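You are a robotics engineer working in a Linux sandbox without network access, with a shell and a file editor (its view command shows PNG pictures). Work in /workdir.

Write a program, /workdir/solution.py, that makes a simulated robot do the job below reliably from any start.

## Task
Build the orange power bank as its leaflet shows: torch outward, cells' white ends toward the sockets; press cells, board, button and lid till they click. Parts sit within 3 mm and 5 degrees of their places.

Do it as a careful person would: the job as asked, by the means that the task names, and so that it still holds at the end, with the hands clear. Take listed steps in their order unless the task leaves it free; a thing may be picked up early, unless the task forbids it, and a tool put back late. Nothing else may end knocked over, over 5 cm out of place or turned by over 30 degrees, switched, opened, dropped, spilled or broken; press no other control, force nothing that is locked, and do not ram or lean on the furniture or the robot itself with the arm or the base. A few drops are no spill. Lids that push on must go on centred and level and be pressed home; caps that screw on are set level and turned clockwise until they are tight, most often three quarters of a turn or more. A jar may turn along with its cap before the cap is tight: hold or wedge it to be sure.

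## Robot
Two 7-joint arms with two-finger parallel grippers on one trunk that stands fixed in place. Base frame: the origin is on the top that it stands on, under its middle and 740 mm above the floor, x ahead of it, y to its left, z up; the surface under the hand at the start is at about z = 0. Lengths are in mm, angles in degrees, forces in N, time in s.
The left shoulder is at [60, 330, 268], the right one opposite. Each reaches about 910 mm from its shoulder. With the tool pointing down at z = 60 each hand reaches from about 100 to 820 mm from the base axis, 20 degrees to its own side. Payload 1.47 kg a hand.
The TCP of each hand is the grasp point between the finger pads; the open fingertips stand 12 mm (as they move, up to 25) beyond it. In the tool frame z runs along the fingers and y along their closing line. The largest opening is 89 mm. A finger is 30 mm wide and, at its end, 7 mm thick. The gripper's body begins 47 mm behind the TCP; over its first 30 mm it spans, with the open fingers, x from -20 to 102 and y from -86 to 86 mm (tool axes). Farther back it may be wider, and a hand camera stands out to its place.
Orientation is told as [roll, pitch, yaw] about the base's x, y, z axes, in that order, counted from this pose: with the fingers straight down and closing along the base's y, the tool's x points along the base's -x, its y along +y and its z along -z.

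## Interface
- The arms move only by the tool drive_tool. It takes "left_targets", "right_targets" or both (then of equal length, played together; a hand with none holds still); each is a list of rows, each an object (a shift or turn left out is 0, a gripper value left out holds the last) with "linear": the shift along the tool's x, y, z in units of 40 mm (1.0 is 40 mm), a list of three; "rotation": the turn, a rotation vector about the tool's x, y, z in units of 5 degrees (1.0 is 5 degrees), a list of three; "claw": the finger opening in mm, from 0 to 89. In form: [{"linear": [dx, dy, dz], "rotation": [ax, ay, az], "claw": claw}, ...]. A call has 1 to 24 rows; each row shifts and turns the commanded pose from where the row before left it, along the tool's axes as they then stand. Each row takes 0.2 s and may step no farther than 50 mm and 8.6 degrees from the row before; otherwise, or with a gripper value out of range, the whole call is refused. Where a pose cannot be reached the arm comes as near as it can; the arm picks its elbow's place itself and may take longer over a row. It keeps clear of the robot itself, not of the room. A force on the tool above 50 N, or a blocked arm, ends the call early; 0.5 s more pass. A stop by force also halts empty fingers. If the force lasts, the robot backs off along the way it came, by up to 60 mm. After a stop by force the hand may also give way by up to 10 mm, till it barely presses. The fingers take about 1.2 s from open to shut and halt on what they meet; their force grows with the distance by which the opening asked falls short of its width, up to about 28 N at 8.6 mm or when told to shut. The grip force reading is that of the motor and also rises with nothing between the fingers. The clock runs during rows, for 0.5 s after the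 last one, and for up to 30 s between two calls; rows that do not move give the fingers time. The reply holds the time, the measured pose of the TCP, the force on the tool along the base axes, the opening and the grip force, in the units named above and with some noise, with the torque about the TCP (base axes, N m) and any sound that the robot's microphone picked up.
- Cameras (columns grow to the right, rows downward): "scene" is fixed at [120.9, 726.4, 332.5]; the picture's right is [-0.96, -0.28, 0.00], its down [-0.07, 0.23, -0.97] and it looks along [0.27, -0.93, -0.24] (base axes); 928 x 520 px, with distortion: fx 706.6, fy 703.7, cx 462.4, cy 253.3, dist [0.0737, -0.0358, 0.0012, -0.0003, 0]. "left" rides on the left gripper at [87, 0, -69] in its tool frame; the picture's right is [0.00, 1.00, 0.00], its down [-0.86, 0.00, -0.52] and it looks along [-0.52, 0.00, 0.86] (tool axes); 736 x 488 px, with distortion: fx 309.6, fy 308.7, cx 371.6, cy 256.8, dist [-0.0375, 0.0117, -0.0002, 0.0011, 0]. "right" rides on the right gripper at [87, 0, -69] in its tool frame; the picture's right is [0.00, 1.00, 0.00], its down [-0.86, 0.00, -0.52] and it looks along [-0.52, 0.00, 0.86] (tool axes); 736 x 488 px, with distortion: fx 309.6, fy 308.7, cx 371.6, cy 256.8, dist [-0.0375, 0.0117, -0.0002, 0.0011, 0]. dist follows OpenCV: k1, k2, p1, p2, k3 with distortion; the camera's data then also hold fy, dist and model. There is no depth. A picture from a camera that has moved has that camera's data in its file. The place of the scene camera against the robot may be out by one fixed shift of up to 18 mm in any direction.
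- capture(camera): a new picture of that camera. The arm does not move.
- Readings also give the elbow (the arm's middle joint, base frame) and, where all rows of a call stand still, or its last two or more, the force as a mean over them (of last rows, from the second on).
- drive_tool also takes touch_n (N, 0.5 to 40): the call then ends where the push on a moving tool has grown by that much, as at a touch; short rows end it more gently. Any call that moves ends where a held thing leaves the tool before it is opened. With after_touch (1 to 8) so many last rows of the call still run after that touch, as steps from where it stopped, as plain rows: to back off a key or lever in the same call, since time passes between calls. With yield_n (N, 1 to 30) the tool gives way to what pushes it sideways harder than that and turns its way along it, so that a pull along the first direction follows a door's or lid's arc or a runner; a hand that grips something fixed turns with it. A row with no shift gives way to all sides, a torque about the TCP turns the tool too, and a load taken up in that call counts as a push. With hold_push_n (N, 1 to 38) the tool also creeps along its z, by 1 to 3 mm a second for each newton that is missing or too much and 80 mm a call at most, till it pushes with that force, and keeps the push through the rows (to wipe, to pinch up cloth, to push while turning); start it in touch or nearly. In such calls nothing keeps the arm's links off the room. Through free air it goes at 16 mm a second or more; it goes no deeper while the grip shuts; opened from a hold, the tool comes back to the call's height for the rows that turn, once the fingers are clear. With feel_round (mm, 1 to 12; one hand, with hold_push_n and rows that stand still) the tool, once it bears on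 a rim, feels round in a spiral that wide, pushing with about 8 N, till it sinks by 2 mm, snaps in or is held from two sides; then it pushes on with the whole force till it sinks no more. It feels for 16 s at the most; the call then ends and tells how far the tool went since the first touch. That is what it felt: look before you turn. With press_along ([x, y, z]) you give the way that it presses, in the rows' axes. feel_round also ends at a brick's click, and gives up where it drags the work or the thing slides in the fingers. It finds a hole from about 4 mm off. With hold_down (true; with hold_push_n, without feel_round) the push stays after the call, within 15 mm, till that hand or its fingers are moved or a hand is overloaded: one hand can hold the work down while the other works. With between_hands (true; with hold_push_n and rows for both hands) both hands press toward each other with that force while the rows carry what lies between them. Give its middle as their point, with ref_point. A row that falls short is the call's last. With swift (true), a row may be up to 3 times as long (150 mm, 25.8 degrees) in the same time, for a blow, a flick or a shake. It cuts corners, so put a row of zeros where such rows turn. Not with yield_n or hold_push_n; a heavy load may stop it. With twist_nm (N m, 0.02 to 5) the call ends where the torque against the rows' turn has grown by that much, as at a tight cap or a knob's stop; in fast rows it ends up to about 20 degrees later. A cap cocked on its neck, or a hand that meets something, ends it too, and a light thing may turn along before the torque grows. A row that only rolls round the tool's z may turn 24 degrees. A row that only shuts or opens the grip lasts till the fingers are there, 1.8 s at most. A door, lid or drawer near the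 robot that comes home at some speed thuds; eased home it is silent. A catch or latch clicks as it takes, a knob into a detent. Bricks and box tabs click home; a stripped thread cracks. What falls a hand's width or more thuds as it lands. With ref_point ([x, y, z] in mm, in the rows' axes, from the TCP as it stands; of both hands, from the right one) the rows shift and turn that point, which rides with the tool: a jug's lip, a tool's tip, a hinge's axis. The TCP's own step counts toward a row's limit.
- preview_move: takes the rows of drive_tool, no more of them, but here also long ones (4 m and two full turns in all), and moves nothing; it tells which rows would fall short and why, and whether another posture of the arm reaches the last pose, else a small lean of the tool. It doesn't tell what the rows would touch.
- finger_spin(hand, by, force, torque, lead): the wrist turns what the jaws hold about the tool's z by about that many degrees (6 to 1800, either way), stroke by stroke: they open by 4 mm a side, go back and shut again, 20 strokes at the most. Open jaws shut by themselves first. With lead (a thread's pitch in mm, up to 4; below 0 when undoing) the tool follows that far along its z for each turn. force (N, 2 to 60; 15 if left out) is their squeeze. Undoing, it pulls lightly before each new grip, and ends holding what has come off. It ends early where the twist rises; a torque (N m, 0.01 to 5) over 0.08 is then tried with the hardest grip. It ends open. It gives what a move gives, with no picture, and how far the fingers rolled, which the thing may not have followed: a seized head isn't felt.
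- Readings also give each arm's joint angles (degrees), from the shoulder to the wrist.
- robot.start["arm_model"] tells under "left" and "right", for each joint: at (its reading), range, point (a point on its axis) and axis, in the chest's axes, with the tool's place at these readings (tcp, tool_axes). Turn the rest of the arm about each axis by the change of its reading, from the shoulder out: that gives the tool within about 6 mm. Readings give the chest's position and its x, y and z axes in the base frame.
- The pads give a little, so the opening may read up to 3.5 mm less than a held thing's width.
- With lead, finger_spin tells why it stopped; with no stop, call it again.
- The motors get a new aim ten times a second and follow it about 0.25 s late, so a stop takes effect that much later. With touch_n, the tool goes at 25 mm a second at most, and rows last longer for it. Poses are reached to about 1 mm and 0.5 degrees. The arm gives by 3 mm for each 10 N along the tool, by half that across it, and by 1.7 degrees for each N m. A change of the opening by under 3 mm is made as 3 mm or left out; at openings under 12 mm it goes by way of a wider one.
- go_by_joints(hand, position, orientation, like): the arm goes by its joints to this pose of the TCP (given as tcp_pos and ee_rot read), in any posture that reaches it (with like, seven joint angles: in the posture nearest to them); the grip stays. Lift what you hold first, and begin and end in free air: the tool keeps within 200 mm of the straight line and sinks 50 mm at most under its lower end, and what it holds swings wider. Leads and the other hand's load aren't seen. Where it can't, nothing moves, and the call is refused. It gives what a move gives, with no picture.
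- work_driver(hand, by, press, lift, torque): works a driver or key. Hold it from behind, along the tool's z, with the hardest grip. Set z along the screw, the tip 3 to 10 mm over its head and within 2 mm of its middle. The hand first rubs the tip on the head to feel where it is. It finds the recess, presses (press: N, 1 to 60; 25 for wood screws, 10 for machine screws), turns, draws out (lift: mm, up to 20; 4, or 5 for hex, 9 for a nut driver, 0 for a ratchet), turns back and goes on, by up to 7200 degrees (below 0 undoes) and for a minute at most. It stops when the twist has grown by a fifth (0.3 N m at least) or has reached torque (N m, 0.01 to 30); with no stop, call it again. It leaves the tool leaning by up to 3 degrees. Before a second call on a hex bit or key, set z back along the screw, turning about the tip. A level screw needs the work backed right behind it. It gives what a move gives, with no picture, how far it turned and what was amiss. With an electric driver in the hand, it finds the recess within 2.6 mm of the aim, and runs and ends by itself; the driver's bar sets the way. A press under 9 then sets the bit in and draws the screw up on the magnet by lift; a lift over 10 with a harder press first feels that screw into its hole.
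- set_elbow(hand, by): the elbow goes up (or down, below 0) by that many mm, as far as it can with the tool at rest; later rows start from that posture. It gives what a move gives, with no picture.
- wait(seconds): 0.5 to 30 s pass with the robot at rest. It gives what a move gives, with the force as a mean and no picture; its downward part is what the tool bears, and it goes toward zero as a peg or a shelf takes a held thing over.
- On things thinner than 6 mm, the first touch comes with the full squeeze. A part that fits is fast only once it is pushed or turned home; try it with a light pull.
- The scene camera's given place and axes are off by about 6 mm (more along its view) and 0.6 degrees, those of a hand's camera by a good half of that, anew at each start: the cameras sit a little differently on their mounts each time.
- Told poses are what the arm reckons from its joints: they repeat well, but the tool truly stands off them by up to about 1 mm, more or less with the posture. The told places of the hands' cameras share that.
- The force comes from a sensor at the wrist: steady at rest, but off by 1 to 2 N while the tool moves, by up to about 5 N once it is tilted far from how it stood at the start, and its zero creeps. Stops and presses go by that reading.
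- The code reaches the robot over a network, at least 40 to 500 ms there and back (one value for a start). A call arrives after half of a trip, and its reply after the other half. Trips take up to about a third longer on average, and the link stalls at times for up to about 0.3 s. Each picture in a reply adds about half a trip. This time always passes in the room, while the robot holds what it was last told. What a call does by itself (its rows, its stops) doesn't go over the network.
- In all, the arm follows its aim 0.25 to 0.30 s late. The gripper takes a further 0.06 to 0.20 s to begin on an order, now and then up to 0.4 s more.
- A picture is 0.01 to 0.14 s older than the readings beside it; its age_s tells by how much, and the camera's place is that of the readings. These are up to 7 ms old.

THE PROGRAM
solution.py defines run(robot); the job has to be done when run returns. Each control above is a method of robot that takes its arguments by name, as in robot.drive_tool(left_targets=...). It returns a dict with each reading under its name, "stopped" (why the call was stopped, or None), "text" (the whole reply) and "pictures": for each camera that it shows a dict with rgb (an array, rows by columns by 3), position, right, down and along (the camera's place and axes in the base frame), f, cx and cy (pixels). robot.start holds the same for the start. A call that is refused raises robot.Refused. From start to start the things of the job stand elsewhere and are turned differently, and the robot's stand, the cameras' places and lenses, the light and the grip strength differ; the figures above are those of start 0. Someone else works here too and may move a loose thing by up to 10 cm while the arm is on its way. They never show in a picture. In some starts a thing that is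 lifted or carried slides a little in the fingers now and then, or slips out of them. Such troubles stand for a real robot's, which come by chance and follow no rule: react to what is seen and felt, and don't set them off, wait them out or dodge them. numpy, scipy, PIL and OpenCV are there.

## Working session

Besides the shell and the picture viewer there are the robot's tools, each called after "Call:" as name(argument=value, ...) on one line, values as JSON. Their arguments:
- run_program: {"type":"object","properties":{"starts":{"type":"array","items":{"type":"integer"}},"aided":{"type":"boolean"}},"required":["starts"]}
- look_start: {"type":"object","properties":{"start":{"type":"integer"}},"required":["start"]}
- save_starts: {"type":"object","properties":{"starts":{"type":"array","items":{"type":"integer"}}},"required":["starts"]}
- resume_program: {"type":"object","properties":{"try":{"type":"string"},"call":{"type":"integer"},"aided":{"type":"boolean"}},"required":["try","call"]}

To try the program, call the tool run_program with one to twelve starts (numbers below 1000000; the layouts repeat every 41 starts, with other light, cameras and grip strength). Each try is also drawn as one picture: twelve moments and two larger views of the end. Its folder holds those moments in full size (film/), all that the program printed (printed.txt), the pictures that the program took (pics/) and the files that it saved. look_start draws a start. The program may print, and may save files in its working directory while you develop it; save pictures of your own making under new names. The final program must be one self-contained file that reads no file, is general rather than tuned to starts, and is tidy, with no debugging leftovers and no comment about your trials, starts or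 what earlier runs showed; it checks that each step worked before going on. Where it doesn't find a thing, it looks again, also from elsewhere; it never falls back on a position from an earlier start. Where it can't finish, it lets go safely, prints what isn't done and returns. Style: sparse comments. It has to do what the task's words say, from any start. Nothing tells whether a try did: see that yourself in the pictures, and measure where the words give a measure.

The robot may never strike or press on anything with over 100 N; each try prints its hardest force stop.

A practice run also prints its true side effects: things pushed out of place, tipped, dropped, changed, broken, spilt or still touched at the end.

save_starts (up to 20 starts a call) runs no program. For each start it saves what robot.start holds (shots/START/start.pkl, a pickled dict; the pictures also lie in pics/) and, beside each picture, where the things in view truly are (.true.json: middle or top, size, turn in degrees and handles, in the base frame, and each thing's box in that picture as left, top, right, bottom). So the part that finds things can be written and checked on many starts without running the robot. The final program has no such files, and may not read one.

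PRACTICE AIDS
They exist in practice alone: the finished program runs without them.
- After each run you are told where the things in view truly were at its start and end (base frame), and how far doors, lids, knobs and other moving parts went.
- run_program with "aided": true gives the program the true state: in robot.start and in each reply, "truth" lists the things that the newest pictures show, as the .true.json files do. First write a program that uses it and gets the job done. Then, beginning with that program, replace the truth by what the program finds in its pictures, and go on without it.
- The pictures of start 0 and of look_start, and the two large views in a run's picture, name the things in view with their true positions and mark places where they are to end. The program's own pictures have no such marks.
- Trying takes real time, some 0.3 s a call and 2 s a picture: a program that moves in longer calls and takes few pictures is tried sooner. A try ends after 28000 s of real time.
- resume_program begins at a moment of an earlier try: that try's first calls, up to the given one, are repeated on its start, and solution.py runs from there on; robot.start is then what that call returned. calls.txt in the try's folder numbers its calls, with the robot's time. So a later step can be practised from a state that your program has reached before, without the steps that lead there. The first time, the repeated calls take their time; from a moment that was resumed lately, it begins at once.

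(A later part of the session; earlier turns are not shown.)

View /workdir/pics/t.png

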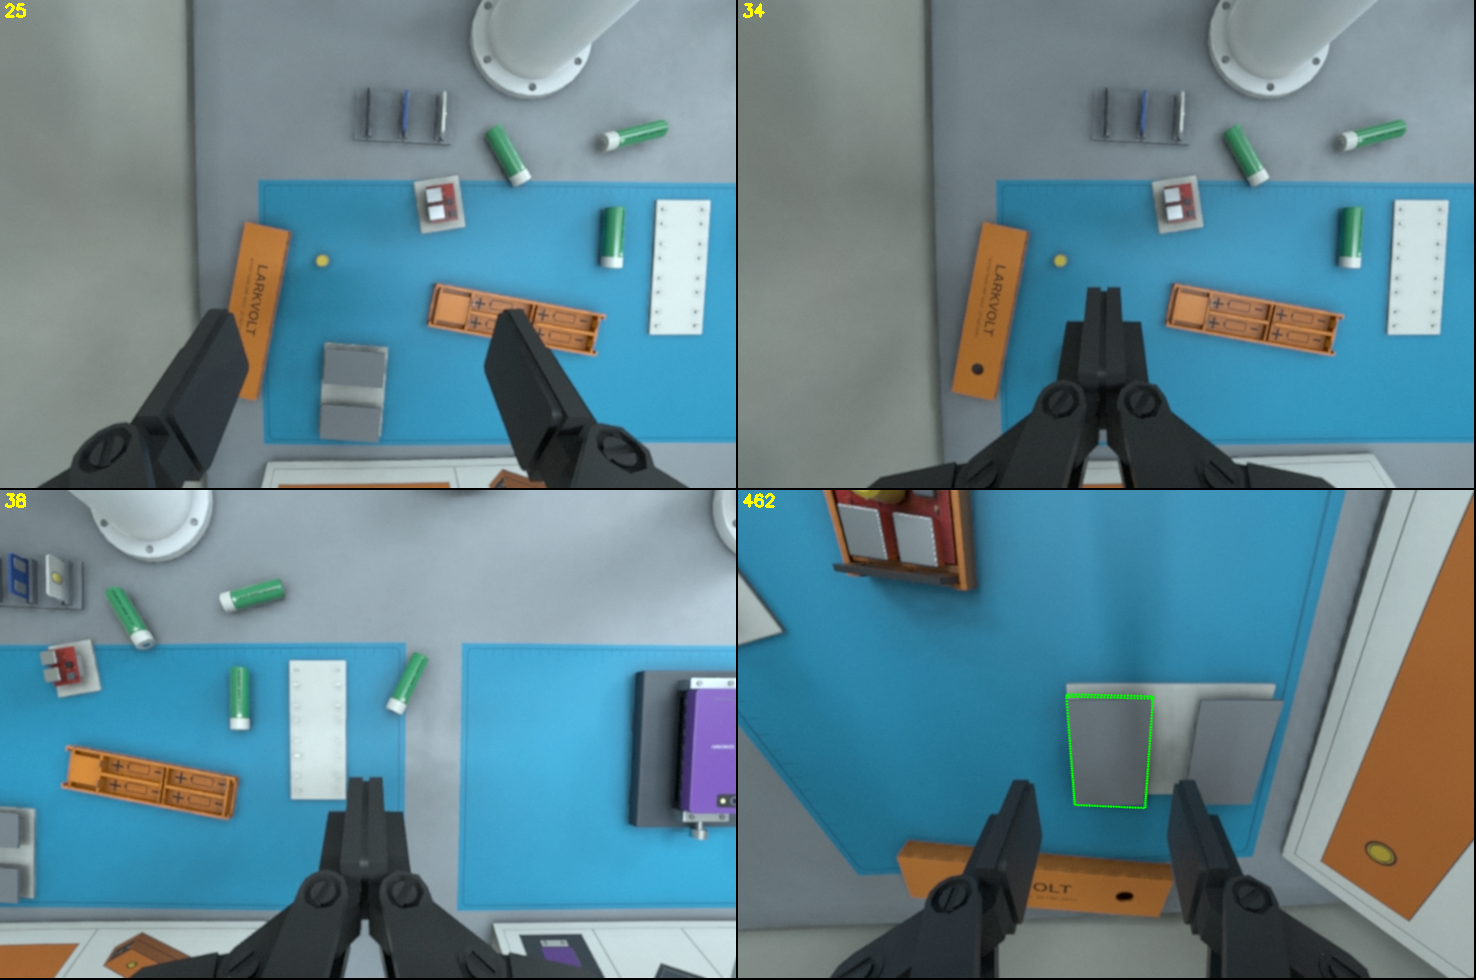

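```bash
cd /workdir && wc src/* && cat src/f_job.py
```

```text
   367   2257  15100 src/a_kin.py
   138    701   6442 src/b_arms.py
   286   2004  14794 src/c_see.py
   240   2237  14485 src/d_parts.py
   296   2313  18118 src/e_find.py
   774   4723  42302 src/f_job.py
    10     34    299 src/g_run.py
  2111  14269 111540 total


# ---------------------------------------------------------------- the job

HOVER = 42.0
SURVEYS = [(340, [(290, 320), (290, 120), (320, 520)]), (270, [(200, 480), (370, 400), (200, 250), (370, 170)])]
SQUEEZE = {"pad": 4.5}
SIDE_VIEWS = [(-55, 42), (-25, 45), (10, 45), (-55, 0), (35, 0)]
LID_VIEWS = [(-10, 80), (-45, 76), (25, 76), (-10, 68), (-70, 68), (50, 68)]
Reach = collections.namedtuple("Reach", "cost pose posture opening lift")
NO_REACH = Reach(np.inf, None, None, None, None)
Plan = collections.namedtuple("Plan", "cost hand thing grasp pick put")


def finger_room(tool, opening, things, heights=(0, 5, 10, 16)):
    """The least gap that the fingers keep to the table and to these things as they come down to a pose."""
    fingers = finger_shape(round(opening))
    points = apply(tool @ FINGER_SEAT, np.vstack([fingers.points[::2], fingers.hull[-32:]]))
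    gap = points[:, 2].min()
    balls = BALLS[BALLS[:, 0] == 7]
    points = np.vstack([points + h * UP for h in heights] + [apply(tool, balls[:, 1:4])])
    radii = np.r_[np.zeros(len(points) - len(balls)), balls[:, 4] + 2]
    for thing in things:
        if norm(thing.pose[:2, 3] - tool[:2, 3]) < 240:
            gap = min(gap, (thing.shape.distance(apply(inv(thing.pose), points)) - radii).min())
    return gap


def least_lift(kind, tool, opening, things):
    """How far over its place a part has to be let go so that the fingers can open."""
    lifts = np.arange(0, 13.5 if kind == "cell" else 2.5, 0.5)
    return next((h for h in lifts if finger_room(raised(tool, h), opening, things, (0, 3)) > 0.3), np.inf)


def level(pose):
    return flat(*pose[:3, 3], yaw_of(pose))


class Builder(Arms):
    def __init__(self, robot):
        super().__init__(robot)
        self.mount = {}
        self.hand = "left"
        self.shell = None
        self.todo = list(STEPS)
        self.loose, self.fitted, self.rests = [], [], {}
        self.lost, self.misread, self.barred = {}, [], []
        self.stale = True
        self.clicks_before, self.fumbles, self.pad_alarms = 0, 0, 0

    def built(self):
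        return [Thing(thing.kind, self.shell.pose @ thing.pose) for thing in self.fitted]

    def around(self, but=None):
        things = self.loose + list(self.rests.values()) + FIXTURES + [self.shell]
        return [thing for thing in things + (self.built() if but is not self.shell else []) if thing is not but]

    def held(self, shot):
        return [Thing(self.load.thing.kind, shot.tool @ self.load.offset)] if self.load else []

    # ------------------------------------------------------------ looking

    def look(self, hand):
        self.read(self.robot.wait(seconds=0.5))
        picture = self.robot.capture(camera=hand)["pictures"][hand]
        shot = Shot(picture, self.pose(hand)[:3, 3], self.width(hand), self.mount.get(hand, NOMINAL_MOUNT))
        shot.blinds = [(finger_shape(round(shot.opening)), shot.tool @ FINGER_SEAT, 1.0)]
        return shot

    def find_room(self):
        """Places the room by the work mat, as the hands see it from where they stand or from higher up."""
        for _ in range(3):
            with contextlib.suppress(Missing):
                return Room(np.array(mat_corner([self.look(hand) for hand in HANDS])) - [6, 0])
            for hand in HANDS:
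                self.line(hand, raised(self.aim[hand], 30))
        raise Trouble("the work mat is not to be seen")

    def calibrate(self, hand):
        """Finds how the camera sits on the hand from where it sees the fingers."""
        views = []
        for opening in (89, 50, 15):
            self.claw(hand, opening)
            shot = self.look(hand)
            shot.camera, shot.blinds = NOMINAL_MOUNT, []
            views.append((shot, finger_shape(shot.opening)))
        seat, _ = fit(views, FINGER_SEAT, [4, 3, 4, 0.4, 0.4, 0.4])
        seat, share = fit(views, seat, [1, 1, 1, 0.3, 0.3, 0.3], False)
        self.note("calibrated", hand, share, untwist(inv(FINGER_SEAT) @ seat))
        if share < 0.6:
            raise Trouble("the %s camera does not see its fingers" % hand)
        self.mount[hand] = FINGER_SEAT @ inv(seat) @ NOMINAL_MOUNT

    def view_from(self, x, y, height, hands=HANDS):
        """Pictures (one, or none if it is out of reach) from over this point of the table."""
        options = []
        for hand in [self.load.hand] if self.load else hands:
            for yaw, lean in itertools.product((0, 180, 90, -90), (28, 16)):
                tool = down(0, 0, 0, yaw) @ frame(rot=turn_about(1, lean))
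                camera = tool @ NOMINAL_MOUNT
                tool[:3, 3] = np.array([x, y, 0]) + camera[:3, 2] * height / camera[2, 2] - camera[:3, 3]
                cost, chain = choose_posture(self.room, hand, [tool], PARKED[other(hand)], self.bulk(hand), self.joints(hand), 4.0)
                if chain:
                    options.append((cost + 30 * (hand != self.hand) + 30 * (yaw % 180 != 0) - lean, hand, chain[0]))
        for _, hand, posture in sorted(options, key=lambda option: option[0])[:3]:
            try:
                self.go(hand, posture)
            except Barred:
                continue
            if not self.load:
                self.claw(hand, 0)
            shot = self.look(hand)
            return [shot.among(FIXTURES + self.held(shot), 2.0)]
        return []

    def wanted(self):
        """The parts still to be fitted that are not in a hand."""
        return collections.Counter(kind for kind, _ in self.todo) - collections.Counter([self.load.thing.part] if self.load else [])

    def lacking(self):
        return self.wanted() - collections.Counter(thing.part for thing in self.loose)

    def survey(self):
        """Looks the table over for the shell and for the parts that are still to be fitted."""
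        self.rise(self.hand)
        shots = []
        for part, side in itertools.product(set(self.lost) & set(self.wanted()), SIDES):
            shots += self.view_from(self.lost[part][0, 3], self.lost[part][1, 3] + 60 * side, 220)
        for height, spots in SURVEYS:
            for x, y in spots:
                shots += self.view_from(x, self.room.mat_right + y, height)
            for _ in range(2):
                gap = Chart(shots, self.room).gap()
                shots += [] if gap is None else self.view_from(min(gap[0], self.room.front - 110), gap[1], height)
            if self.shell is None:
                self.room = Room(np.array(mat_corner(shots)) - [5, 0])
            seen = self.take_stock(Chart(shots, self.room), thorough=height == SURVEYS[-1][0])
            self.note("stock", len(shots), int(seen), dict(self.lacking()))
            if seen and not self.lacking():
                break
        if self.shell is None:
            raise Missing("the shell is not to be seen")
        self.stale = False

    def take_stock(self, chart, thorough):
        """Brings the things' poses up to date and tells whether the shell was seen."""
        wanted = self.wanted() - collections.Counter({part: 2 for part in self.lost if part not in ("cell", "lid")})
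        shells, self.loose = find_as_laid_out(chart, self.fitted, wanted, self.rests)
        self.shell = shells[0] if shells else self.shell
        if self.shell is None:
            return False
        for thing in self.loose:
            thing.stray = thing.part in self.lost
        for rest in self.rests.values() if self.lost else ():
            rest.pose = chart.follow(rest)
        for part in list(self.lacking().elements()):
            seats = [self.shell.pose @ seat for kind, seat in self.todo if kind == part]
            slots = []
            if part == "pad":
                slots = [seat @ flat(x, y) for seat in seats for x, y in ((0, 0), (0, -12), (0, 12), (-8, 0), (8, 0))]
            elif part in RACK:
                slots = seats + [rest.pose @ RACK[part] for rest in self.rests.values() if rest.kind == "plate rest"]
            if thorough or part in self.lost:
                self.loose += chart.hunt(part, self.lost.get(part, self.shell.pose), self.around(), self.misread, slots)
        return bool(shells)

    def side_looks(self, hand, shifts, count):
        """Pictures from beside the place where the hand hovers, one from each side at most."""
        home, posture, shots = self.aim[hand], self.joints(hand), {}
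        ahead = unit(np.cross(home[:3, 1], -UP))
        for (along, across), side in itertools.product(shifts, SIDES):
            if len(shots) < count and side not in shots:
                if self.glide(hand, frame(along * ahead + side * across * np.cross(-UP, ahead)) @ home):
                    shots[side] = self.look(hand)
                self.travel(hand, posture)
        return list(shots.values())

    def sight(self, hand, thing):
        """Measures a loose part from the hovering hand."""
        shots = self.side_looks(hand, SIDE_VIEWS, 1 + (thing.part in SLOTS or thing.stray)) + [self.look(hand)]
        shots = [shot.among(self.around(thing) + (self.built() if thing is self.shell else [])) for shot in shots]
        sigma = thing.play(3, 2 if thing.kind == "cell" or thing.stray else 1.5, 3)
        views = [(shot, thing.shape) for shot in shots]
        pose, share = fit(views, thing.pose, sigma)
        self.note("sight", thing.kind, thing.pose, pose, share)
        rivals = []
        if thing.kind == "torch plate":
            self.note("lens", "", lens_glow(shots, pose), lens_glow(shots, pose @ HALF_TURN))
            rivals = [(pose @ HALF_TURN, lens_glow(shots, pose @ HALF_TURN) - lens_glow(shots, pose) - 0.08)]
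        elif thing.kind == "lying button":
            misfits = [sum(outline_misfit(shot, ROUND_TOPPED, T) for shot in shots) for T in (pose, pose @ HALF_TURN)]
            thing.sure -= misfits[0] - misfits[1]
            rivals = [(pose @ HALF_TURN, -thing.sure)]
            thing.sure = abs(thing.sure) + 0.1
            self.note("ends", thing.kind, misfits[0], misfits[1])
        elif thing.part not in ("shell", "pad", "button") and thing.kind not in SLOTS:
            pattern = Pattern([Thing(thing.kind, np.eye(4))])
            merit = share + pattern.match(shots, pose) + 0.1 * (thing.kind not in FALLEN)
            fits = [fit(views, pose @ turn, sigma) for turn in [HALF_TURN] + MISTAKES.get(thing.kind, [])]
            rivals = [(turned, rival + pattern.match(shots, turned) - merit) for turned, rival in fits if rival > 0.5]
            self.note("way", thing.kind, merit, [round(lead, 2) for _, lead in rivals])
        for turned, lead in rivals:
            if lead > 0:
                thing.pose = turned if thing.stray else level(turned)
                raise Barred("the %s lies the other way round" % thing.part)
        if share < (0.65 if thing.part == "button" else 0.5):
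            raise Missing("the %s is not where it was" % thing.part)
        thing.pose = level(pose) if thing.kind in SLOTS or (thing.kind in FALLEN and tilt_of(pose) < 3.5) else pose

    def sight_shell(self, shots, doubt, cover=()):
        """Measures the shell together with the parts that are fast in it, since its own ends are often hidden."""
        built = self.built()
        views = [(shot.among(built + self.held(shot) + list(cover), 1.0), self.shell.shape) for shot in shots]
        for thing, placed in zip(self.fitted, built):
            if len(built) > 3 and thing.kind not in ("cell", "pad"):
                others = [t for t in built if t is not placed] + [self.shell, *cover]
                shape = Shape([solid.moved(thing.pose) for solid in thing.shape.solids], 3.0)
                views += [(shot.among(others + self.held(shot), 0.4), shape) for shot in shots]
        pose, share = (fit_lengthwise if doubt > 2 else fit)(views, self.shell.pose, [doubt, doubt, 0.8, 0.1, 0.1, doubt / 2])
        self.note("shell", "", self.shell.pose, pose, share)
        if share < 0.6:
            raise Missing("the shell is not where it was")
        self.shell.pose = level(pose)

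    def sight_load(self, shot):
        """Measures how the part sits between the fingers."""
        load = self.load
        guess = shot.tool @ load.offset
        closing = np.abs(load.offset[1, :3])
        for doubt in (1.5, 4):
            pose, share = fit([(shot, load.thing.shape)], guess, doubt * np.r_[1.02 - closing, 0.03 + 1.4 * closing])
            self.note("load", load.thing.kind, guess, pose, share)
            if share > 0.65:
                if norm(apply(pose, load.thing.shape.corners) - apply(guess, load.thing.shape.corners)).max() > MANNERS[load.thing.kind].slide:
                    load.offset = inv(shot.tool) @ pose
                    self.note("slid", load.thing.kind)
                return
        if share < 0.35 and load.thing.kind not in SLOTS:
            raise Stuck("the %s sits badly in the fingers" % load.thing.kind)

    # ------------------------------------------------------------ planning

    def is_barred(self, hand, tool):
        return any(h == hand and norm(untwist(inv(T) @ tool)) < 6 for h, T in self.barred)

    def posture(self, hand, tool, opening, near):
        if self.is_barred(hand, tool):
            return np.inf, None
        cost, chain = choose_posture(self.room, hand, [raised(tool, HOVER), tool], PARKED[other(hand)], finger_balls(opening), near, 4.0)
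        return cost, chain and chain[0]

    def reach_part(self, hand, thing, grasp):
        best, things = NO_REACH, self.around(thing)
        for twin, price in twins_of(thing.kind):
            pose = thing.pose @ twin
            tool = pose @ grasp.pose
            gap, opening = max((min(finger_room(tool, w, things), 3) + w / 100, w)
                               for w in (max(grasp.width + slack, 14) for slack in ((7,) if grasp.probe else (12, 6))))
            gap = min(gap, finger_room(tool, grasp.width, things, (0,)) + 1) if thing.stray else gap
            if price < best.cost and gap > 1.2 - 0.3 * grasp.probe:
                cost, posture = self.posture(hand, tool, opening, self.joints(hand))
                cost += price + 8 * max(0, 3 - gap) + 80 * max(0, 1.2 - gap) + 120 * grasp.probe * max(0, abs(tool[2, 1]) - 0.05)
                if cost < best.cost:
                    best = Reach(cost, pose, posture, opening, 0)
        return best

    def reach_place(self, hand, places, thing, hold, width, near):
        """The easiest of some (pose, price) places for a part held with the tool at this pose in its frame."""
        best, opening, things = NO_REACH, max(width + 4.5, 12), self.around(thing)
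        for pose, price in places:
            tool = pose @ hold
            lift = least_lift(thing.kind, tool, opening, things)
            price += 3 * lift + 14 * max(0, lift - 6.5)
< truncated lines 283-514 >
...s, standing = self.around(thing), apply(thing.pose, thing.shape.corners), thing.kind in SLOTS
        x, y, z = (corners.min(0) + corners.max(0)) / 2
        for far, turn in itertools.product((22, 38, 55), (0, 180, 90, 270, 45, 135, 225, 315)[:2 if standing else None]):
            way = flat(x, y, 2 * z - 7 if standing else max(z - 1.5, 0.5), yaw_of(thing.pose) + turn)
            start, push = way @ flat(apply(inv(way), corners)[:, 0].min() - 12, 0, 0, 90), way[:3, 0] * far
            if not self.is_free(thing, frame(push) @ thing.pose, 10):
                continue
            tool = self.point_at(start, [grasp for grasp in POINTING if all(
                finger_room(frame(part * push + UP) @ start @ grasp.pose, 0, things) > 1 for part in (0, 0.5, 1))])
            if tool is not None:
                hand = self.hand
                self.line(hand, raised(tool, 25))
                if self.line(hand, tool, 2, rest=1, touch_n=3):
                    self.line(hand, raised(self.aim[hand], 1))
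                self.line(hand, frame(push + 3 * unit(push)) @ self.aim[hand], 2.5, touch_n=8)
                self.line(hand, frame(-5 * unit(push)) @ self.aim[hand], 3)
                self.line(hand, raised(self.aim[hand], HOVER), 8)
                self.lost[thing.part] = frame(push) @ thing.pose
                return True
        return False

    def fetch(self, kind, seat):
        for _ in range(7):
            things = [thing for thing in self.loose if thing.part == kind]
            in_the_way = [thing for thing in things if beneath(self.shell, apply(thing.pose, thing.shape.points[::5]), 0).any()]
            things = in_the_way or things
            if not things:
                raise Missing("no %s is to be seen" % kind)
            first = things[0]
            slotted = first.kind in SLOTS and any(beneath(t, first.pose[None, :3, 3], 0)[0] for t in (self.shell, *self.rests.values()))
            if first.kind in SLOTS and first.stray and not slotted and self.shove(first):
                raise Missing("the %s had to be laid over to show which way is up" % kind)
            if first.stray and self.fumbles > 2 and not slotted and self.shove(first):
                self.fumbles = 0
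                raise Missing("the %s had to be pushed clear" % kind)
            if first.kind in FALLEN:
                moved = (not first.stray and self.relay(things, stand=True)) or self.relay(things)
            elif (kind == "lid" and in_the_way or kind == "pad" and tilt_of(first.pose) > 6) and self.relay(things):
                moved = True
            else:
                plan = self.plan(things, self.seats(kind, seat))
                self.note("plan", kind, plan)
                if plan.hand:
                    return self.take(plan)
                moved = self.relay(things) if self.is_handy(self.shell.pose) else self.shift_shell()
            if not moved:
                if not slotted and self.shove(first):
                    raise Missing("the %s had to be pushed clear" % kind)
                break
        self.barred.clear()
        raise Missing("the %s cannot be brought to its place" % kind)

    def in_slot(self, seat):
        """Whether the held plate has sunk into its slot and not beside it. Feeling for the slot may have dragged the shell."""
        self.sight_shell([self.look(self.load.hand)], 3)
        off = inv(self.shell.pose @ seat) @ self.pose(self.load.hand) @ self.load.offset
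        self.note("slot", self.load.thing.kind, round(off[0, 3], 1), round(off[1, 3], 1))
        return abs(off[0, 3]) < 2.4

    def check_pads(self, shots):
        """The pads lie loose, so one that has been shifted has to be laid again before the lid goes on."""
        built, count = self.built(), len(self.todo)
        for thing, pad in zip(self.fitted[-2:], built[-2:]):
            others = [t for t in built if t is not pad] + [self.shell]
            views = [(shot.among(others + self.held(shot)), pad.shape) for shot in shots]
            pose, share = fit_lengthwise(views, pad.pose, [2, 2, 0.7, 1, 1, 1.5])
            self.note("pads", "pad", pad.pose, pose, share)
            if share < 0.5 or norm((pose - pad.pose)[:2, 3]) > 3:
                self.fitted.remove(thing)
                self.todo.insert(0, ("pad", thing.pose))
                self.lost["pad"] = pose
        if len(self.todo) > count:
            self.pad_alarms += 1
            raise Stuck("a pad has left its place")

    def insert(self, kind, seat):
        load, manner = self.load, MANNERS[kind]
        if load.thing.kind != kind or not load.grasp.direct:
            raise Stuck("the %s was on its way to the table" % load.thing.part)
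        hand = load.hand
        put = self.reach_place(hand, self.seats(kind, seat), load.thing, inv(load.offset), load.grasp.width, self.joints(hand))
        if put.posture is None:
            raise Stuck("the %s cannot be put in as it is held" % kind)
        seat = inv(self.shell.pose) @ put.pose
        self.hover(hand, put.posture, raised(put.pose @ inv(load.offset), put.lift))
        for i, nudge in enumerate(manner.nudges):
            if i % 3 == 0 or kind == "lid":
                self.line(hand, raised(self.shell.pose @ seat @ inv(load.offset), HOVER), 8)
                shots = self.side_looks(hand, LID_VIEWS, 2) if kind == "lid" else []
                shot = self.look(hand)
                self.sight_load(shot)
                self.sight_shell(shots + [shot], 2.5)
                if kind == "lid" and self.pad_alarms < 4:
                    self.check_pads(shots + [shot])
            if kind != "lid":
                self.line(hand, raised(self.shell.pose @ seat @ inv(load.offset), 24 if kind == "cell" else 17), 8)
                self.sight_shell([self.look(hand)], 2.5 if i else 1)
            goal = self.shell.pose @ seat @ flat(*nudge) @ inv(load.offset)
            lift = min(least_lift(kind, goal, put.opening, self.around()), put.lift + 4) if kind == "cell" else put.lift
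            entry = max(lift, manner.entry) + 2.5
            height = self.hook_on(goal, SIDES[i % 2]) if kind == "lid" else self.lower(goal, entry, lift or -1.5 * (kind != "pad"))
            if kind in SLOTS:
                if -1.7 < height < manner.proud and self.in_slot(seat):
                    self.line(hand, raised(self.aim[hand], 1))
                    return self.release(put.opening)
            elif height < max(manner.proud, lift + 1.2) or (kind == "cell" and i > 4 and height < entry):
                return self.release(put.opening)
            self.line(hand, raised(self.aim[hand], max(entry - height, 0) + 3), 4)
        raise Stuck("the %s does not go into its place" % kind)

    def check(self, kind, seat):
        """Looks whether the part sits in its place."""
        hand = self.hand
        self.claw(hand, 30 if kind in SLOTS else 60)
        shot = self.look(hand)
        if kind != "lid":
            self.sight_shell([shot], 2.5, [Thing(kind, self.shell.pose @ seat)])
        views = [(shot.among([self.shell] + self.built()), SHAPES[kind])]
        place, turns = self.shell.pose @ seat, {"cell": (0.02, 1, 1.5), "button": (0.02, 0.02, 0.02)}.get(kind, (1, 1, 1.5))
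        pose, share = (fit_lengthwise if kind == "pad" else fit)(views, place, np.r_[2, 2, 0.7, turns])
        self.note("check", kind, place, pose, share)
        self.note("paint", kind, Pattern([Thing(kind, np.eye(4))]).match([views[0][0]], pose))
        if share < (0.7 if kind == "pad" else 0.45):
            self.lost[kind] = place
            raise Missing("the %s is not in its place" % kind)
        if norm((pose - place)[:2, 3]) > MANNERS[kind].leeway or abs(wrap(yaw_of(pose) - yaw_of(place))) > 3.5:
            self.loose.append(Thing(kind, level(pose), kind not in SLOTS))
            raise Barred("the %s lies askew" % kind)

    def unhook(self, seat, tool):
        """Wipes the fingertips in over both ends of a cell's bay, so that an end that lies on a rib drops in."""
        for side in SIDES:
            start, end = (frame(self.shell.pose[:3, :3] @ (side * x, 0, 4)) @ tool for x in (53, 39))
            self.line(self.hand, raised(tool, 16))
            if self.open_line(self.hand, start):
                self.line(self.hand, raised(start, 12))
                if not self.line(self.hand, start, 2, touch_n=3):
                    self.line(self.hand, end, 1.5, touch_n=6)
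                self.line(self.hand, raised(self.aim[self.hand], 12), 4)
        self.line(self.hand, raised(tool, HOVER))
        self.check("cell", seat)

    def point_at(self, spot, grasps):
        """Brings a shut hand over a spot, held in the easiest of these ways, and returns the tool's pose on the spot."""
        options = [(*self.posture(hand, spot @ grasp.pose, 0, self.joints(hand)), hand, grasp) for hand in HANDS for grasp in grasps]
        for _, posture, hand, grasp in sorted((o for o in options if o[1] is not None), key=lambda o: o[0] + o[3].price):
            with contextlib.suppress(Barred):
                self.make_ready(hand, 0)
                self.hover(hand, posture, spot @ grasp.pose)
                return spot @ grasp.pose
        return None

    def poise(self, kind, seat, point):
        """Readies a shut hand for pressing on a point of a seated part and returns the tool's pose there."""
        spot = self.shell.pose @ seat @ frame(point)
        for tool in (spot @ grasp.pose for grasp in POINTING):
            if norm(untwist(inv(self.aim[self.hand]) @ tool)[3:]) < 30 and self.open_line(self.hand, raised(tool, 20), tool, raised(tool, HOVER)):
                self.claw(self.hand, 0)
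                return tool
        tool, before = self.point_at(spot, POINTING), self.shell.pose
        if tool is None:
            raise Trouble("no hand reaches the spot to be pressed")
        if kind != "lid":
            self.sight_shell([self.look(self.hand)], 2.5, [Thing(kind, before @ seat)])
        return self.shell.pose @ inv(before) @ tool

    def press(self, kind, seat):
        """Presses a part with the shut fingers till it clicks."""
        clicks = self.clicks_before
        for spot in PRESS_SPOTS.get(kind, ()):
            if self.clicks > clicks:
                return
            goal = self.poise(kind, seat, spot)
            hand = self.hand
            self.line(hand, raised(goal, 20))
            if not self.line(hand, raised(goal, 10), 4, touch_n=3):
                self.line(hand, raised(goal, -3), 1.2, touch_n=3)
            self.note("touch", kind, goal, self.pose(hand), self.force(hand))
            height = self.pose(hand)[2, 3] - goal[2, 3]
            if kind == "cell" and spot[0] == 0 and height > 2.5:
                self.unhook(seat, goal)
                continue
            if kind != "cell" and height > 4.5:
                self.line(hand, raised(goal, HOVER), 8)
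                break
            for _ in range(16):
                force = self.force(hand)
                if self.clicks > clicks or force[2] > 45 or self.pose(hand)[2, 3] < goal[2, 3] - 4.5:
                    break
                aside = ((goal - self.pose(hand))[:3, 3] + 0.15 * force) * [1, 1, 0]
                self.line(hand, frame(0.5 * aside - min(2.5, (49 - force[2]) / 3.5) * UP) @ self.aim[hand], 1.3, rest=1)
            self.note("pressed", kind, goal, self.pose(hand), (self.force(hand), self.clicks - clicks))
            self.line(hand, raised(goal, 6), 4)
            self.line(hand, raised(goal, HOVER))
        if kind in PRESS_SPOTS and self.clicks == clicks:
            upturned = kind == "button" and kind in self.lost
            self.loose.append(Thing("upturned button" if upturned else kind, self.shell.pose @ seat, True))
            raise Barred("the %s does not click" % kind)

    def fallen_home(self):
        """Whether a part that is due lies in a seat already; that step is then brought forward."""
        for (i, (kind, seat)), thing in itertools.product(enumerate(self.todo), self.loose):
            off = inv(self.shell.pose @ seat) @ thing.pose
            askew = abs(wrap(yaw_of(off), {"pad": 180, "button": 1}.get(kind, 360)))
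            if (kind == thing.kind == self.todo[0][0] != "lid" and norm(off[:2, 3]) < MANNERS[kind].leeway
                    and off[2, 3] < MANNERS[kind].proud and askew < 4):
                self.todo.insert(0, self.todo.pop(i))
                self.loose.remove(thing)
                return True
        return False

    def advance(self, trouble):
        """Fits the next part, after making up for the last trouble."""
        if isinstance(trouble, Stuck):
            self.put_back()
        at_home = False
        if self.stale:
            self.survey()
            at_home = not self.load and self.fallen_home()
        if not (self.fitted or self.load or at_home or self.is_handy(self.shell.pose)):
            self.shift_shell()
        if not (self.load or at_home) and self.todo[0][0] == "cell" and self.wanted()["cell"] % 2 == 0:
            self.order_lanes()
        kind, seat = self.todo[0]
        if at_home:
            tool = self.poise(kind, seat, (0, 0, 10))
            self.line(self.hand, raised(tool, HOVER))
        else:
            if not self.load:
                self.fetch(kind, seat)
            self.clicks_before = self.clicks
            self.insert(kind, seat)
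        self.check(kind, seat)
        self.press(kind, seat)
        self.fitted.append(Thing(*self.todo.pop(0)))
        self.clicks_before = self.clicks

    def build(self):
        self.room = self.room or self.find_room()
        trouble, setbacks = None, collections.Counter()
        while self.todo:
            try:
                self.advance(trouble)
                trouble = None
            except (Barred, Missing, Slipped, Stuck, self.robot.Refused) as error:
                trouble = error
                self.note("again", trouble)
                self.stale |= not isinstance(error, Barred)
                setbacks[len(self.todo)] += 1 if isinstance(error, Barred) else 2
                if setbacks[len(self.todo)] > 36:
                    raise
                if isinstance(error, Slipped):
                    self.lost[error.part] = error.pose
                    self.read(self.robot.wait(seconds=1.5))

    def let_down(self):
        hand = self.load.hand
        self.line(hand, raised(self.aim[hand], -self.aim[hand][2, 3]), 3, touch_n=4)
        self.release(min(self.width(hand) + 10, 89))

    def withdraw(self):
        """Sets down what a hand still holds and takes the hand away."""
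        for way in (self.put_back, self.let_down):
            with contextlib.suppress(Trouble, self.robot.Refused):
                if self.load:
                    way()
        with contextlib.suppress(Trouble, self.robot.Refused):
            if self.room:
                self.rise(self.hand)
                self.travel(self.hand, PARKED[self.hand])
```

```bash
cd /workdir && cat src/d_parts.py src/g_run.py; cat mk.sh final.sh
```

```text
# ---------------------------------------------------------------- parts (x runs from the torch to the sockets)

RIM, FLOOR, PEDESTAL = 11.35, 2.25, 9.1
SLOTS = {"torch plate": -90.45, "contact plate": -16.82, "socket plate": 90.45}
BAYS = (-53.05, 19.45)
LANE = 11.12
CELL_RADIUS, BUTTON_X, BOARD_X = 9.25, 63.07, 71.57
LEAN = 15  # of the hand, to lay a cell in beside its neighbour
STEEP = 57  # of the hand, to take a lying part so that it can be stood up
SIDES = (-1, 1)


def tip_of(opening):
    """How far the fingertips stand beyond the TCP."""
    return np.sqrt(55 ** 2 - (opening / 2 - 9) ** 2) - 30.04


FINGER_SEAT = twist(np.array([0.42, 0.05, -0.55, 0.06, -0.57, 0.02]))


@functools.lru_cache(40)
def finger_shape(opening):
    tip, half = tip_of(opening), opening / 2 + 0.15
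    solids, links = [], []
    for s in SIDES:
        solids += [slab((tip - 38.3, tip - 0.3), (-15.1, 15.1), 4.1, (s * half, s * (half + 1.75)), 1, "black", 3),
                   slab((tip - 40, tip), (-16, 16), 3.1, (s * (half + 1.75), s * (half + 6.75)), 1, "black", 3),
                   box((-7.6, 7.6), (s * (half + 6.75), s * (half + 13.85)), (tip - 10.65, tip - 60), "black")]
        links += [box((-20, 18.5), (s * (half + 3), s * (half + 30)), (tip - 38, tip - 80)),
                  box((-20, 18.5), (s * (half - 1), s * (half + 45)), (tip - 46, tip - 80))]
    return Shape(solids, 1.5, links)


def shell_shape():
    inner = (-20.75, 20.75)
    solids = [box((-94, 94), inner, (0, FLOOR)), box((55.05, 86.1), (-15, 15), (0, PEDESTAL))]
    for s in SIDES:
        solids += [box((-94, 94), (s * 20.75, s * 23.2), (0, RIM)), box((s * 92.2, s * 94), inner, (0, 5.2))]
        solids += [box((t * 92.2, t * 94), (s * 18.1, s * 20.75), (0, RIM)) for t in SIDES]
        y, z = s * 11.35, (1, FLOOR + 0.12)
        for plus, minus in ((-31, -77.15), (41.5, -4.65)):
            solids += [box((plus - 6.55, plus + 6.55), (y - 1.3, y + 1.3), z, "ink"),
                       box((plus - 1.3, plus + 1.3), (y - 6.55, y + 6.55), z, "ink"),
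                       box((minus - 4.27, minus + 4.27), (y - 1.3, y + 1.3), z, "ink")]
    ribs = (((-88.7, -86.1), RIM), ((-20, -18.5), 10), ((-15.13, -13.6), 10), ((52.5, 55.05), RIM), ((86.1, 88.7), PEDESTAL))
    solids += [box(x, inner, (0, top)) for x, top in ribs]
    solids += [box(x, (-1.5, 1.5), (0, RIM)) for x in ((-86.1, -20), (-13.6, 52.5))]
    tabs = [box(x, (s * 6, s * 16), (4, 16)) for x in ((-86.4, -85.6), (52.2, 53.2)) for s in SIDES]
    return Shape(solids, 2.5, tabs)


def lid_shape():
    solids = [box((-94, 94), (-23.2, 23.2), (12.6, 15)), drum(6.88, (14, 15.1), 2, "ink", (BUTTON_X, 0))]
    for s in SIDES:
        solids += [box((-94, 94), (s * 20.75, s * 23.2), (0, 12.6)), box((s * 92.2, s * 94), (-18.1, 18.1), (9, 12.6))]
        solids += [box((t * 92.2, t * 94), (s * 18.1, s * 20.75), (0, 12.6)) for t in SIDES]
    return Shape(solids, 2.0)


def plate_shape(paint):
    return Shape([Solid([(-20.27, 0), (20.27, 0), (20.27, 19.1), (18.37, 21), (-18.37, 21), (-20.27, 19.1)], -1.24, 1.24, 0, paint)], 1.0)


SHAPES = {
    "shell": shell_shape(), "lid": lid_shape(),
    "torch plate": plate_shape("white"), "contact plate": plate_shape("blue"), "socket plate": plate_shape("black"),
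    "cell": Shape([drum(CELL_RADIUS, (-32, 21.2), 0, "green"), drum(CELL_RADIUS + 0.1, (21.2, 32), 0, "white")], 1.5),
    "board": Shape([box((-15.5, 13.6), (-19.5, 19.5), (0, 1.55), "red"), box((-12.05, -4.95), (-3.5, 3.5), (1, 3.6), "ink"),
                    box((-12.9, -6.2), (9.15, 15.8), (1, 5.5), "ink")]
                   + [box((0.1, 15), (s * 2.46, s * 15.5), (1.5, 8.2), "ink") for s in SIDES], 1.0),
    "button": Shape([drum(6.1, (0, 13.5), 2, "yellow")], 1.5),
    "pad": Shape([box((-32, 32), (-19.5, 19.5), (0, 3), "grey")], 1.5),
    "cell rest": Shape([box((-30, 30), (-75, 75), (0, 4), "white")], 3.0, [box((s * 20, s * 27), (-69, 69), (0, 6.5)) for s in SIDES]),
    "plate rest": Shape([box((-52, 52), (-26, 26), (0, 4), "grey")]
                        + [box((x - 4, x + 4), (-23, 23), (0, 10), "grey") for x in (-38, 0, 38)], 3.0),
    "board rest": Shape([box((-24, 24), (-28, 28), (0, 3), "white"), box((-12, 12), (-15, 15), (0, 12.5), "white")], 3.0),
    "pad rest": Shape([box((-35, 35), (-52, 52), (0, 3), "white")]
                      + [box((-29, 29), (y - 14, y + 14), (0, 12.5), "white") for y in (-31, 31)], 3.0),
    "arm base": Shape([drum(65, (0, 14), 2, "white"), drum(54, (0, 300), 2, "white")], 50.0),
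    "mast": Shape([drum(54, (0, 70), 2, "grey")], 50.0),
}

# A part that has fallen over is a kind of its own, with z up. It is righted, or brought a step nearer to that,
# by a turn that takes its -x end down; a part that is let go short of level drops the rest of the way.
HALF_TURN = flat(0, 0, 0, 180)
PLATE_LAID = frame((-10.5, 0, 1.24), turn_about(1, 90))
Fallen = collections.namedtuple("Fallen", "part laid turn marks")
FALLEN = {
    "lying torch plate": Fallen("torch plate", PLATE_LAID, 90, [drum(6.3, (2, 2.6), 2, "ink", (3, 0)), drum(4.6, (2, 2.9), 2, "yellow", (3, 0))]),
    "prone torch plate": Fallen("torch plate", PLATE_LAID @ HALF_TURN, 90, []),
    "lying contact plate": Fallen("contact plate", PLATE_LAID, 90, [box((-2.3, 7.6), (s * 6.1, s * 16.1), (2, 2.6), "ink") for s in SIDES]),
    "lying socket plate": Fallen("socket plate", PLATE_LAID, 90, [box((-2, 4.2), (s * 2.2, s * 15.7), (2, 2.6), "ink") for s in SIDES]),
    "prone board": Fallen("board", frame((0, 0, 8.2), turn_about(1, 180)), 108, []),
    "lying button": Fallen("button", frame((-6.75, 0, 6.1), turn_about(1, 90)), 78, []),
    "upturned button": Fallen("button", frame((0, 0, 13.5), turn_about(1, 180)), 66, []),
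}
SHAPES.update((kind, Shape([solid.moved(f.laid) for solid in SHAPES[f.part].solids] + f.marks, 1.0)) for kind, f in FALLEN.items())
ROUND_TOPPED = Shape([drum(radius, span, 0, "yellow", (0, 6.1)) for radius, span in ((6.1, (-6.75, 5.6)), (5.1, (5.6, 6.75)))], 0.7)
ON_END = frame((0, 10.5, 20.27), turn_about(0, 90))


# ---------------------------------------------------------------- grasps

class Grasp:
    """The tool's pose in a part's frame. Those that are not direct serve only to bring a part to a better spot.

    With a probe, the fingers go up to that much deeper, till they touch what the part lies on."""

    def __init__(self, width, tips, yaw, shift=0.0, lean=0.0, direct=True, price=0.0, probe=0.0, aside=0.0):
        corner = 12.5 * abs(np.sin(np.radians(lean)))
        self.tips = frame((shift, 0, tips + corner)) @ down(0, 0, 0, yaw) @ frame((aside, 0, 0), turn_about(1, lean))
        self.pose = self.tips @ frame((0, 0, -tip_of(width)))
        self.width, self.direct, self.probe = width, direct, probe
        self.price = price + abs(lean) + 0.04 * lean ** 2


def grasps_of(kind):
    ways, leans = (0, 180), (0, -12, 12, -24, 24)
    if kind in SLOTS:
        return [Grasp(2.5, tips - abs(lean) / 20, yaw, 0, lean, price=10 * (tips - 11)) for tips in (11, 14) for yaw in (-90, 90) for lean in leans]
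    if kind == "lying button":
        return [Grasp(12.2, 2.8, 0, -4, STEEP)] + [
            Grasp(width, 2, yaw + way, 0, lean, False, abs(aside), 0, aside + 6 * np.sign(lean))
            for width, yaw in ((12.2, 0), (13.5, 90)) for way in ways for lean in leans for aside in ((0, 4 * np.sign(lean)) if lean else (0, -9, 9))]
    if kind == "upturned button":
        return [Grasp(12.2, 2.8, 0, -6, STEEP)] + [Grasp(12.2, 5.5, yaw, 7.5, 0, False) for yaw in ways]
    if kind in FALLEN:
        long, short, shift = (39, 30, 2.5) if kind == "prone board" else (40.5, 21, -1.5)
        return ([Grasp(long, 3.5, 0, shift, STEEP, probe=4.5)]
                + [Grasp(width, 2.8, yaw + way, 0, lean, False, abs(aside), 4.5, aside + 12.5 * np.sign(lean))
                   for width, yaw, reach in ((long, 0, 6), (short, 90, 14)) for way in ways
                   for lean in (0, -15, 15, -30, 30, 45) for aside in (0, -reach, reach)])
    if kind == "cell":
        return ([Grasp(18.5, -2.2, yaw, shift, 0, price=abs(shift)) for yaw in ways for shift in (0, -13, 13)]
                + [Grasp(18.5, -6, yaw, shift, lean, False, abs(shift)) for yaw in ways for shift in (0, -24, 24)
                   for lean in (0, -18, 18, -32, 32)]
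                + [Grasp(64, -5, yaw, 0, lean, False, 10) for yaw in (-90, 90) for lean in (0, -25, 25)])
    if kind == "board":
        return ([Grasp(31, 3, yaw, -0.7, lean, lean == 0) for yaw in ways for lean in (0, -10, 10)]
                + [Grasp(31, 5, yaw, shift, 0, False, 20) for yaw in ways for shift in (-0.7, 11, 18)]
                + [Grasp(31, 2.5, yaw, 7.5, lean, False, 0, 0, 9 * np.sign(lean)) for yaw in ways for lean in (-20, 20, -32, 32)]
                + [Grasp(30.5, 2.3, yaw, 0, 0, False, 60 + abs(aside), 4.5, aside) for yaw in (-90, 90) for aside in (0, -12, 12)])
    if kind == "button":
        return ([Grasp(12.2, 5.5, yaw, 7.5) for yaw in ways]
                + [Grasp(12.2, 2.5, 0, 0, lean, False) for lean in (0, -18, 18, -32, 32, 45)])
    if kind == "pad":
        return ([Grasp(39, -3 - abs(lean) / 20, 0, 0, lean) for lean in leans]
                + [Grasp(39, 2.8, 0, shift, 0, True, 60 + abs(shift), 5) for shift in (0, -14, 14)]
                + [Grasp(64, 2.8, 90, 0, 0, False, 70 + abs(aside), 5, aside) for aside in (0, -10, 10)])
    return ([Grasp(46.4, 3, yaw, shift, lean, price=abs(shift)) for yaw in ways for shift in (0, -30, 30) for lean in leans]
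            + [Grasp(46.4, tips, yaw, shift, 0, False, abs(shift) + 4 * tips) for tips in (6, 10) for yaw in ways
               for shift in (0, -50, 50, -72, 72) if kind == "lid"])


POINTING = [Grasp(0, 0, yaw, 0, lean) for lean in (0, -12, 12, -24, 24) for yaw in (0, 180)]


def twins_of(kind):
    """Turns that leave a part looking the same, each with a price."""
    if kind == "cell":
        return [(frame(rot=turn_about(0, a)), 2 * abs(a)) for a in (0, -8, 8, -LEAN, LEAN)]
    turns = range(0, 360, 30) if kind in ("button", "upturned button") else (0, 180) if kind == "pad" else (0,)
    return [(flat(0, 0, 0, a), 0) for a in turns]


class Thing:
    """A stray thing may lean on others. Sure is the weight of what has shown which way round it lies."""

    def __init__(self, kind, pose, stray=False, sure=0.05):
        self.kind, self.pose, self.stray, self.sure, self.shape = kind, pose, stray, sure, SHAPES[kind]
        self.part = FALLEN[kind].part if kind in FALLEN else kind

    def play(self, shift, height, turn):
        """How far off the pose may be, along and about its own axes."""
        half = np.ptp(self.shape.corners, axis=0) / 2
        lean = np.minimum(3 * height, 100 * height / half[[1, 0]]) if self.stray else (0, 4 * (self.kind in SLOTS) + (self.kind == "cell"))
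        spin = (0, 1, 1) if self.kind in ("cell", "lying button") else self.part != "button"
        return np.r_[shift, shift, height, np.maximum(np.r_[lean, turn] * spin, 0.02)]

    def foot(self, pose):
        """The middle of the edge that is lowest in this pose."""
        return self.shape.corners[np.argmin(apply(pose, self.shape.corners)[:, 2])] * [1, 0, 1]

    def standing(self):
        turn = frame(rot=turn_about(1, -FALLEN[self.kind].turn))
        return turn @ frame(-self.foot(turn))

    def put_at(self, pose):
        """The thing as it is after it has been let go in this pose."""
        if self.kind not in FALLEN or tilt_of(pose) < 45:
            return Thing(self.kind, pose, sure=self.sure)
        thing = Thing(self.part, pose @ FALLEN[self.kind].laid)
        if self.kind == "upturned button":
            thing = Thing("lying button", thing.pose @ inv(FALLEN["lying button"].laid), sure=1)
        foot, yaw = thing.foot(thing.pose), np.degrees(np.arctan2(-thing.pose[0, 1], thing.pose[1, 1]))
        thing.pose = flat(*apply(thing.pose, foot)[:2], 0, yaw) @ flat(-foot[0], 0)
        return thing


FIXTURES = [Thing("mast", flat(0, 0))] + [Thing("arm base", flat(*SHOULDER[hand][:2])) for hand in HANDS]


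class Load:
    """A part in a hand; the offset is its pose in the tool's frame."""

    def __init__(self, hand, thing, grasp, offset, width):
        self.hand, self.thing, self.grasp, self.offset, self.width = hand, thing, grasp, offset, width

    def balls(self):
        corners = self.thing.shape.corners
        low, high = corners.min(0), corners.max(0)
        spots = [(x, y, low[2] + 4) for x in np.linspace(low[0] + 4, high[0] - 4, 4) for y in (low[1] + 4, high[1] - 4)]
        return [(*p, 5) for p in apply(self.offset, spots)]

    def gone(self, width, grip):
        return width < self.width - min(4, 0.5 * self.width) or (width < self.width - 0.7 and grip < 1)


STEPS = ([(kind, flat(x, 0, FLOOR)) for kind, x in SLOTS.items()]
         + [("cell", flat(x, s * LANE, FLOOR + CELL_RADIUS + 0.2)) for x in BAYS for s in SIDES]
         + [("board", flat(BOARD_X, 0, PEDESTAL)), ("button", flat(BUTTON_X, 0, PEDESTAL + 3.6))]
         + [("pad", flat(x, 0, FLOOR + 2 * CELL_RADIUS + 0.2)) for x in BAYS] + [("lid", flat(0, 0, RIM))])
MISTAKES = {"shell": [HALF_TURN], "cell": [flat(-10.8, 0, 0, 180)]}  # poses that look much alike from afar
RESTING = {"cell": CELL_RADIUS}
RACK = {"torch plate": flat(-38, 0, 4), "contact plate": flat(0, 0, 4), "socket plate": flat(38, 0, 4)}
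PRESS_SPOTS = {"cell": [(x, 0, CELL_RADIUS) for x in (0, 0, 1, 12, -12)], "board": [(x, 0, 8.2) for x in (0, -8, 4)],
               "button": [(0, 0, 13.5)] * 2, "lid": [(x, 0, 15) for x in (0, -45, 35)]}

# entry: height over its seat at which a part meets the shell. proud: how far it may stand up when let go.
# slide: the least shift in the fingers that the camera can tell. leeway: how far off it may lie before it is pressed.
Manner = collections.namedtuple("Manner", "entry proud slide leeway nudges")
ROUND_ABOUT = [(0, 0), (0, 0), (1.2, 0), (-1.2, 0), (0, 1.2), (0, -1.2), (2.4, 0), (-2.4, 0)]
ALONG_SLOT = [(0, 0), (0, 3), (0, -3), (0, 0), (0, 6), (0, -6)]
ALONG_BAY = [(0, 0), (1.3, 0), (-1.3, 0), (2.8, 0), (-2.8, 0), (0, 0)]
MANNERS = {kind: Manner(RIM - FLOOR + 2, 5, 3, 3, ALONG_SLOT) for kind in SLOTS}
MANNERS.update(cell=Manner(RIM - FLOOR, 5.5, 2, 4, ALONG_BAY), board=Manner(3.5, 3.3, 2.2, 2.2, ROUND_ABOUT),
               button=Manner(2, 3.5, 2.5, 2.3, ROUND_ABOUT), pad=Manner(1, 4, np.inf, 2, ROUND_ABOUT),
               lid=Manner(14.5, 2.8, 0.8, 3, [(0, 0), (0, 0), (0, 0.6), (0, -0.6)]))


def run(robot):
    builder = Builder(robot)
    try:
        builder.build()
        print("The power bank is built.")
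    except (Trouble, robot.Refused) as error:
        print("Not finished: %s. Still to fit: %s." % (error, ", ".join(kind for kind, _ in builder.todo)))
    builder.withdraw()
cat src/a_kin.py src/b_arms.py src/c_see.py src/d_parts.py src/e_find.py src/f_job.py dev/dev.py $2 > solution.py
printf 'def run(robot):\n    %s\n' "$1" >> solution.py
python3 -m py_compile solution.py
cat src/a_kin.py src/b_arms.py src/c_see.py src/d_parts.py src/e_find.py src/f_job.py src/g_run.py | grep -v '^ *self\.note(' > solution.py
python3 -m py_compile solution.py
```

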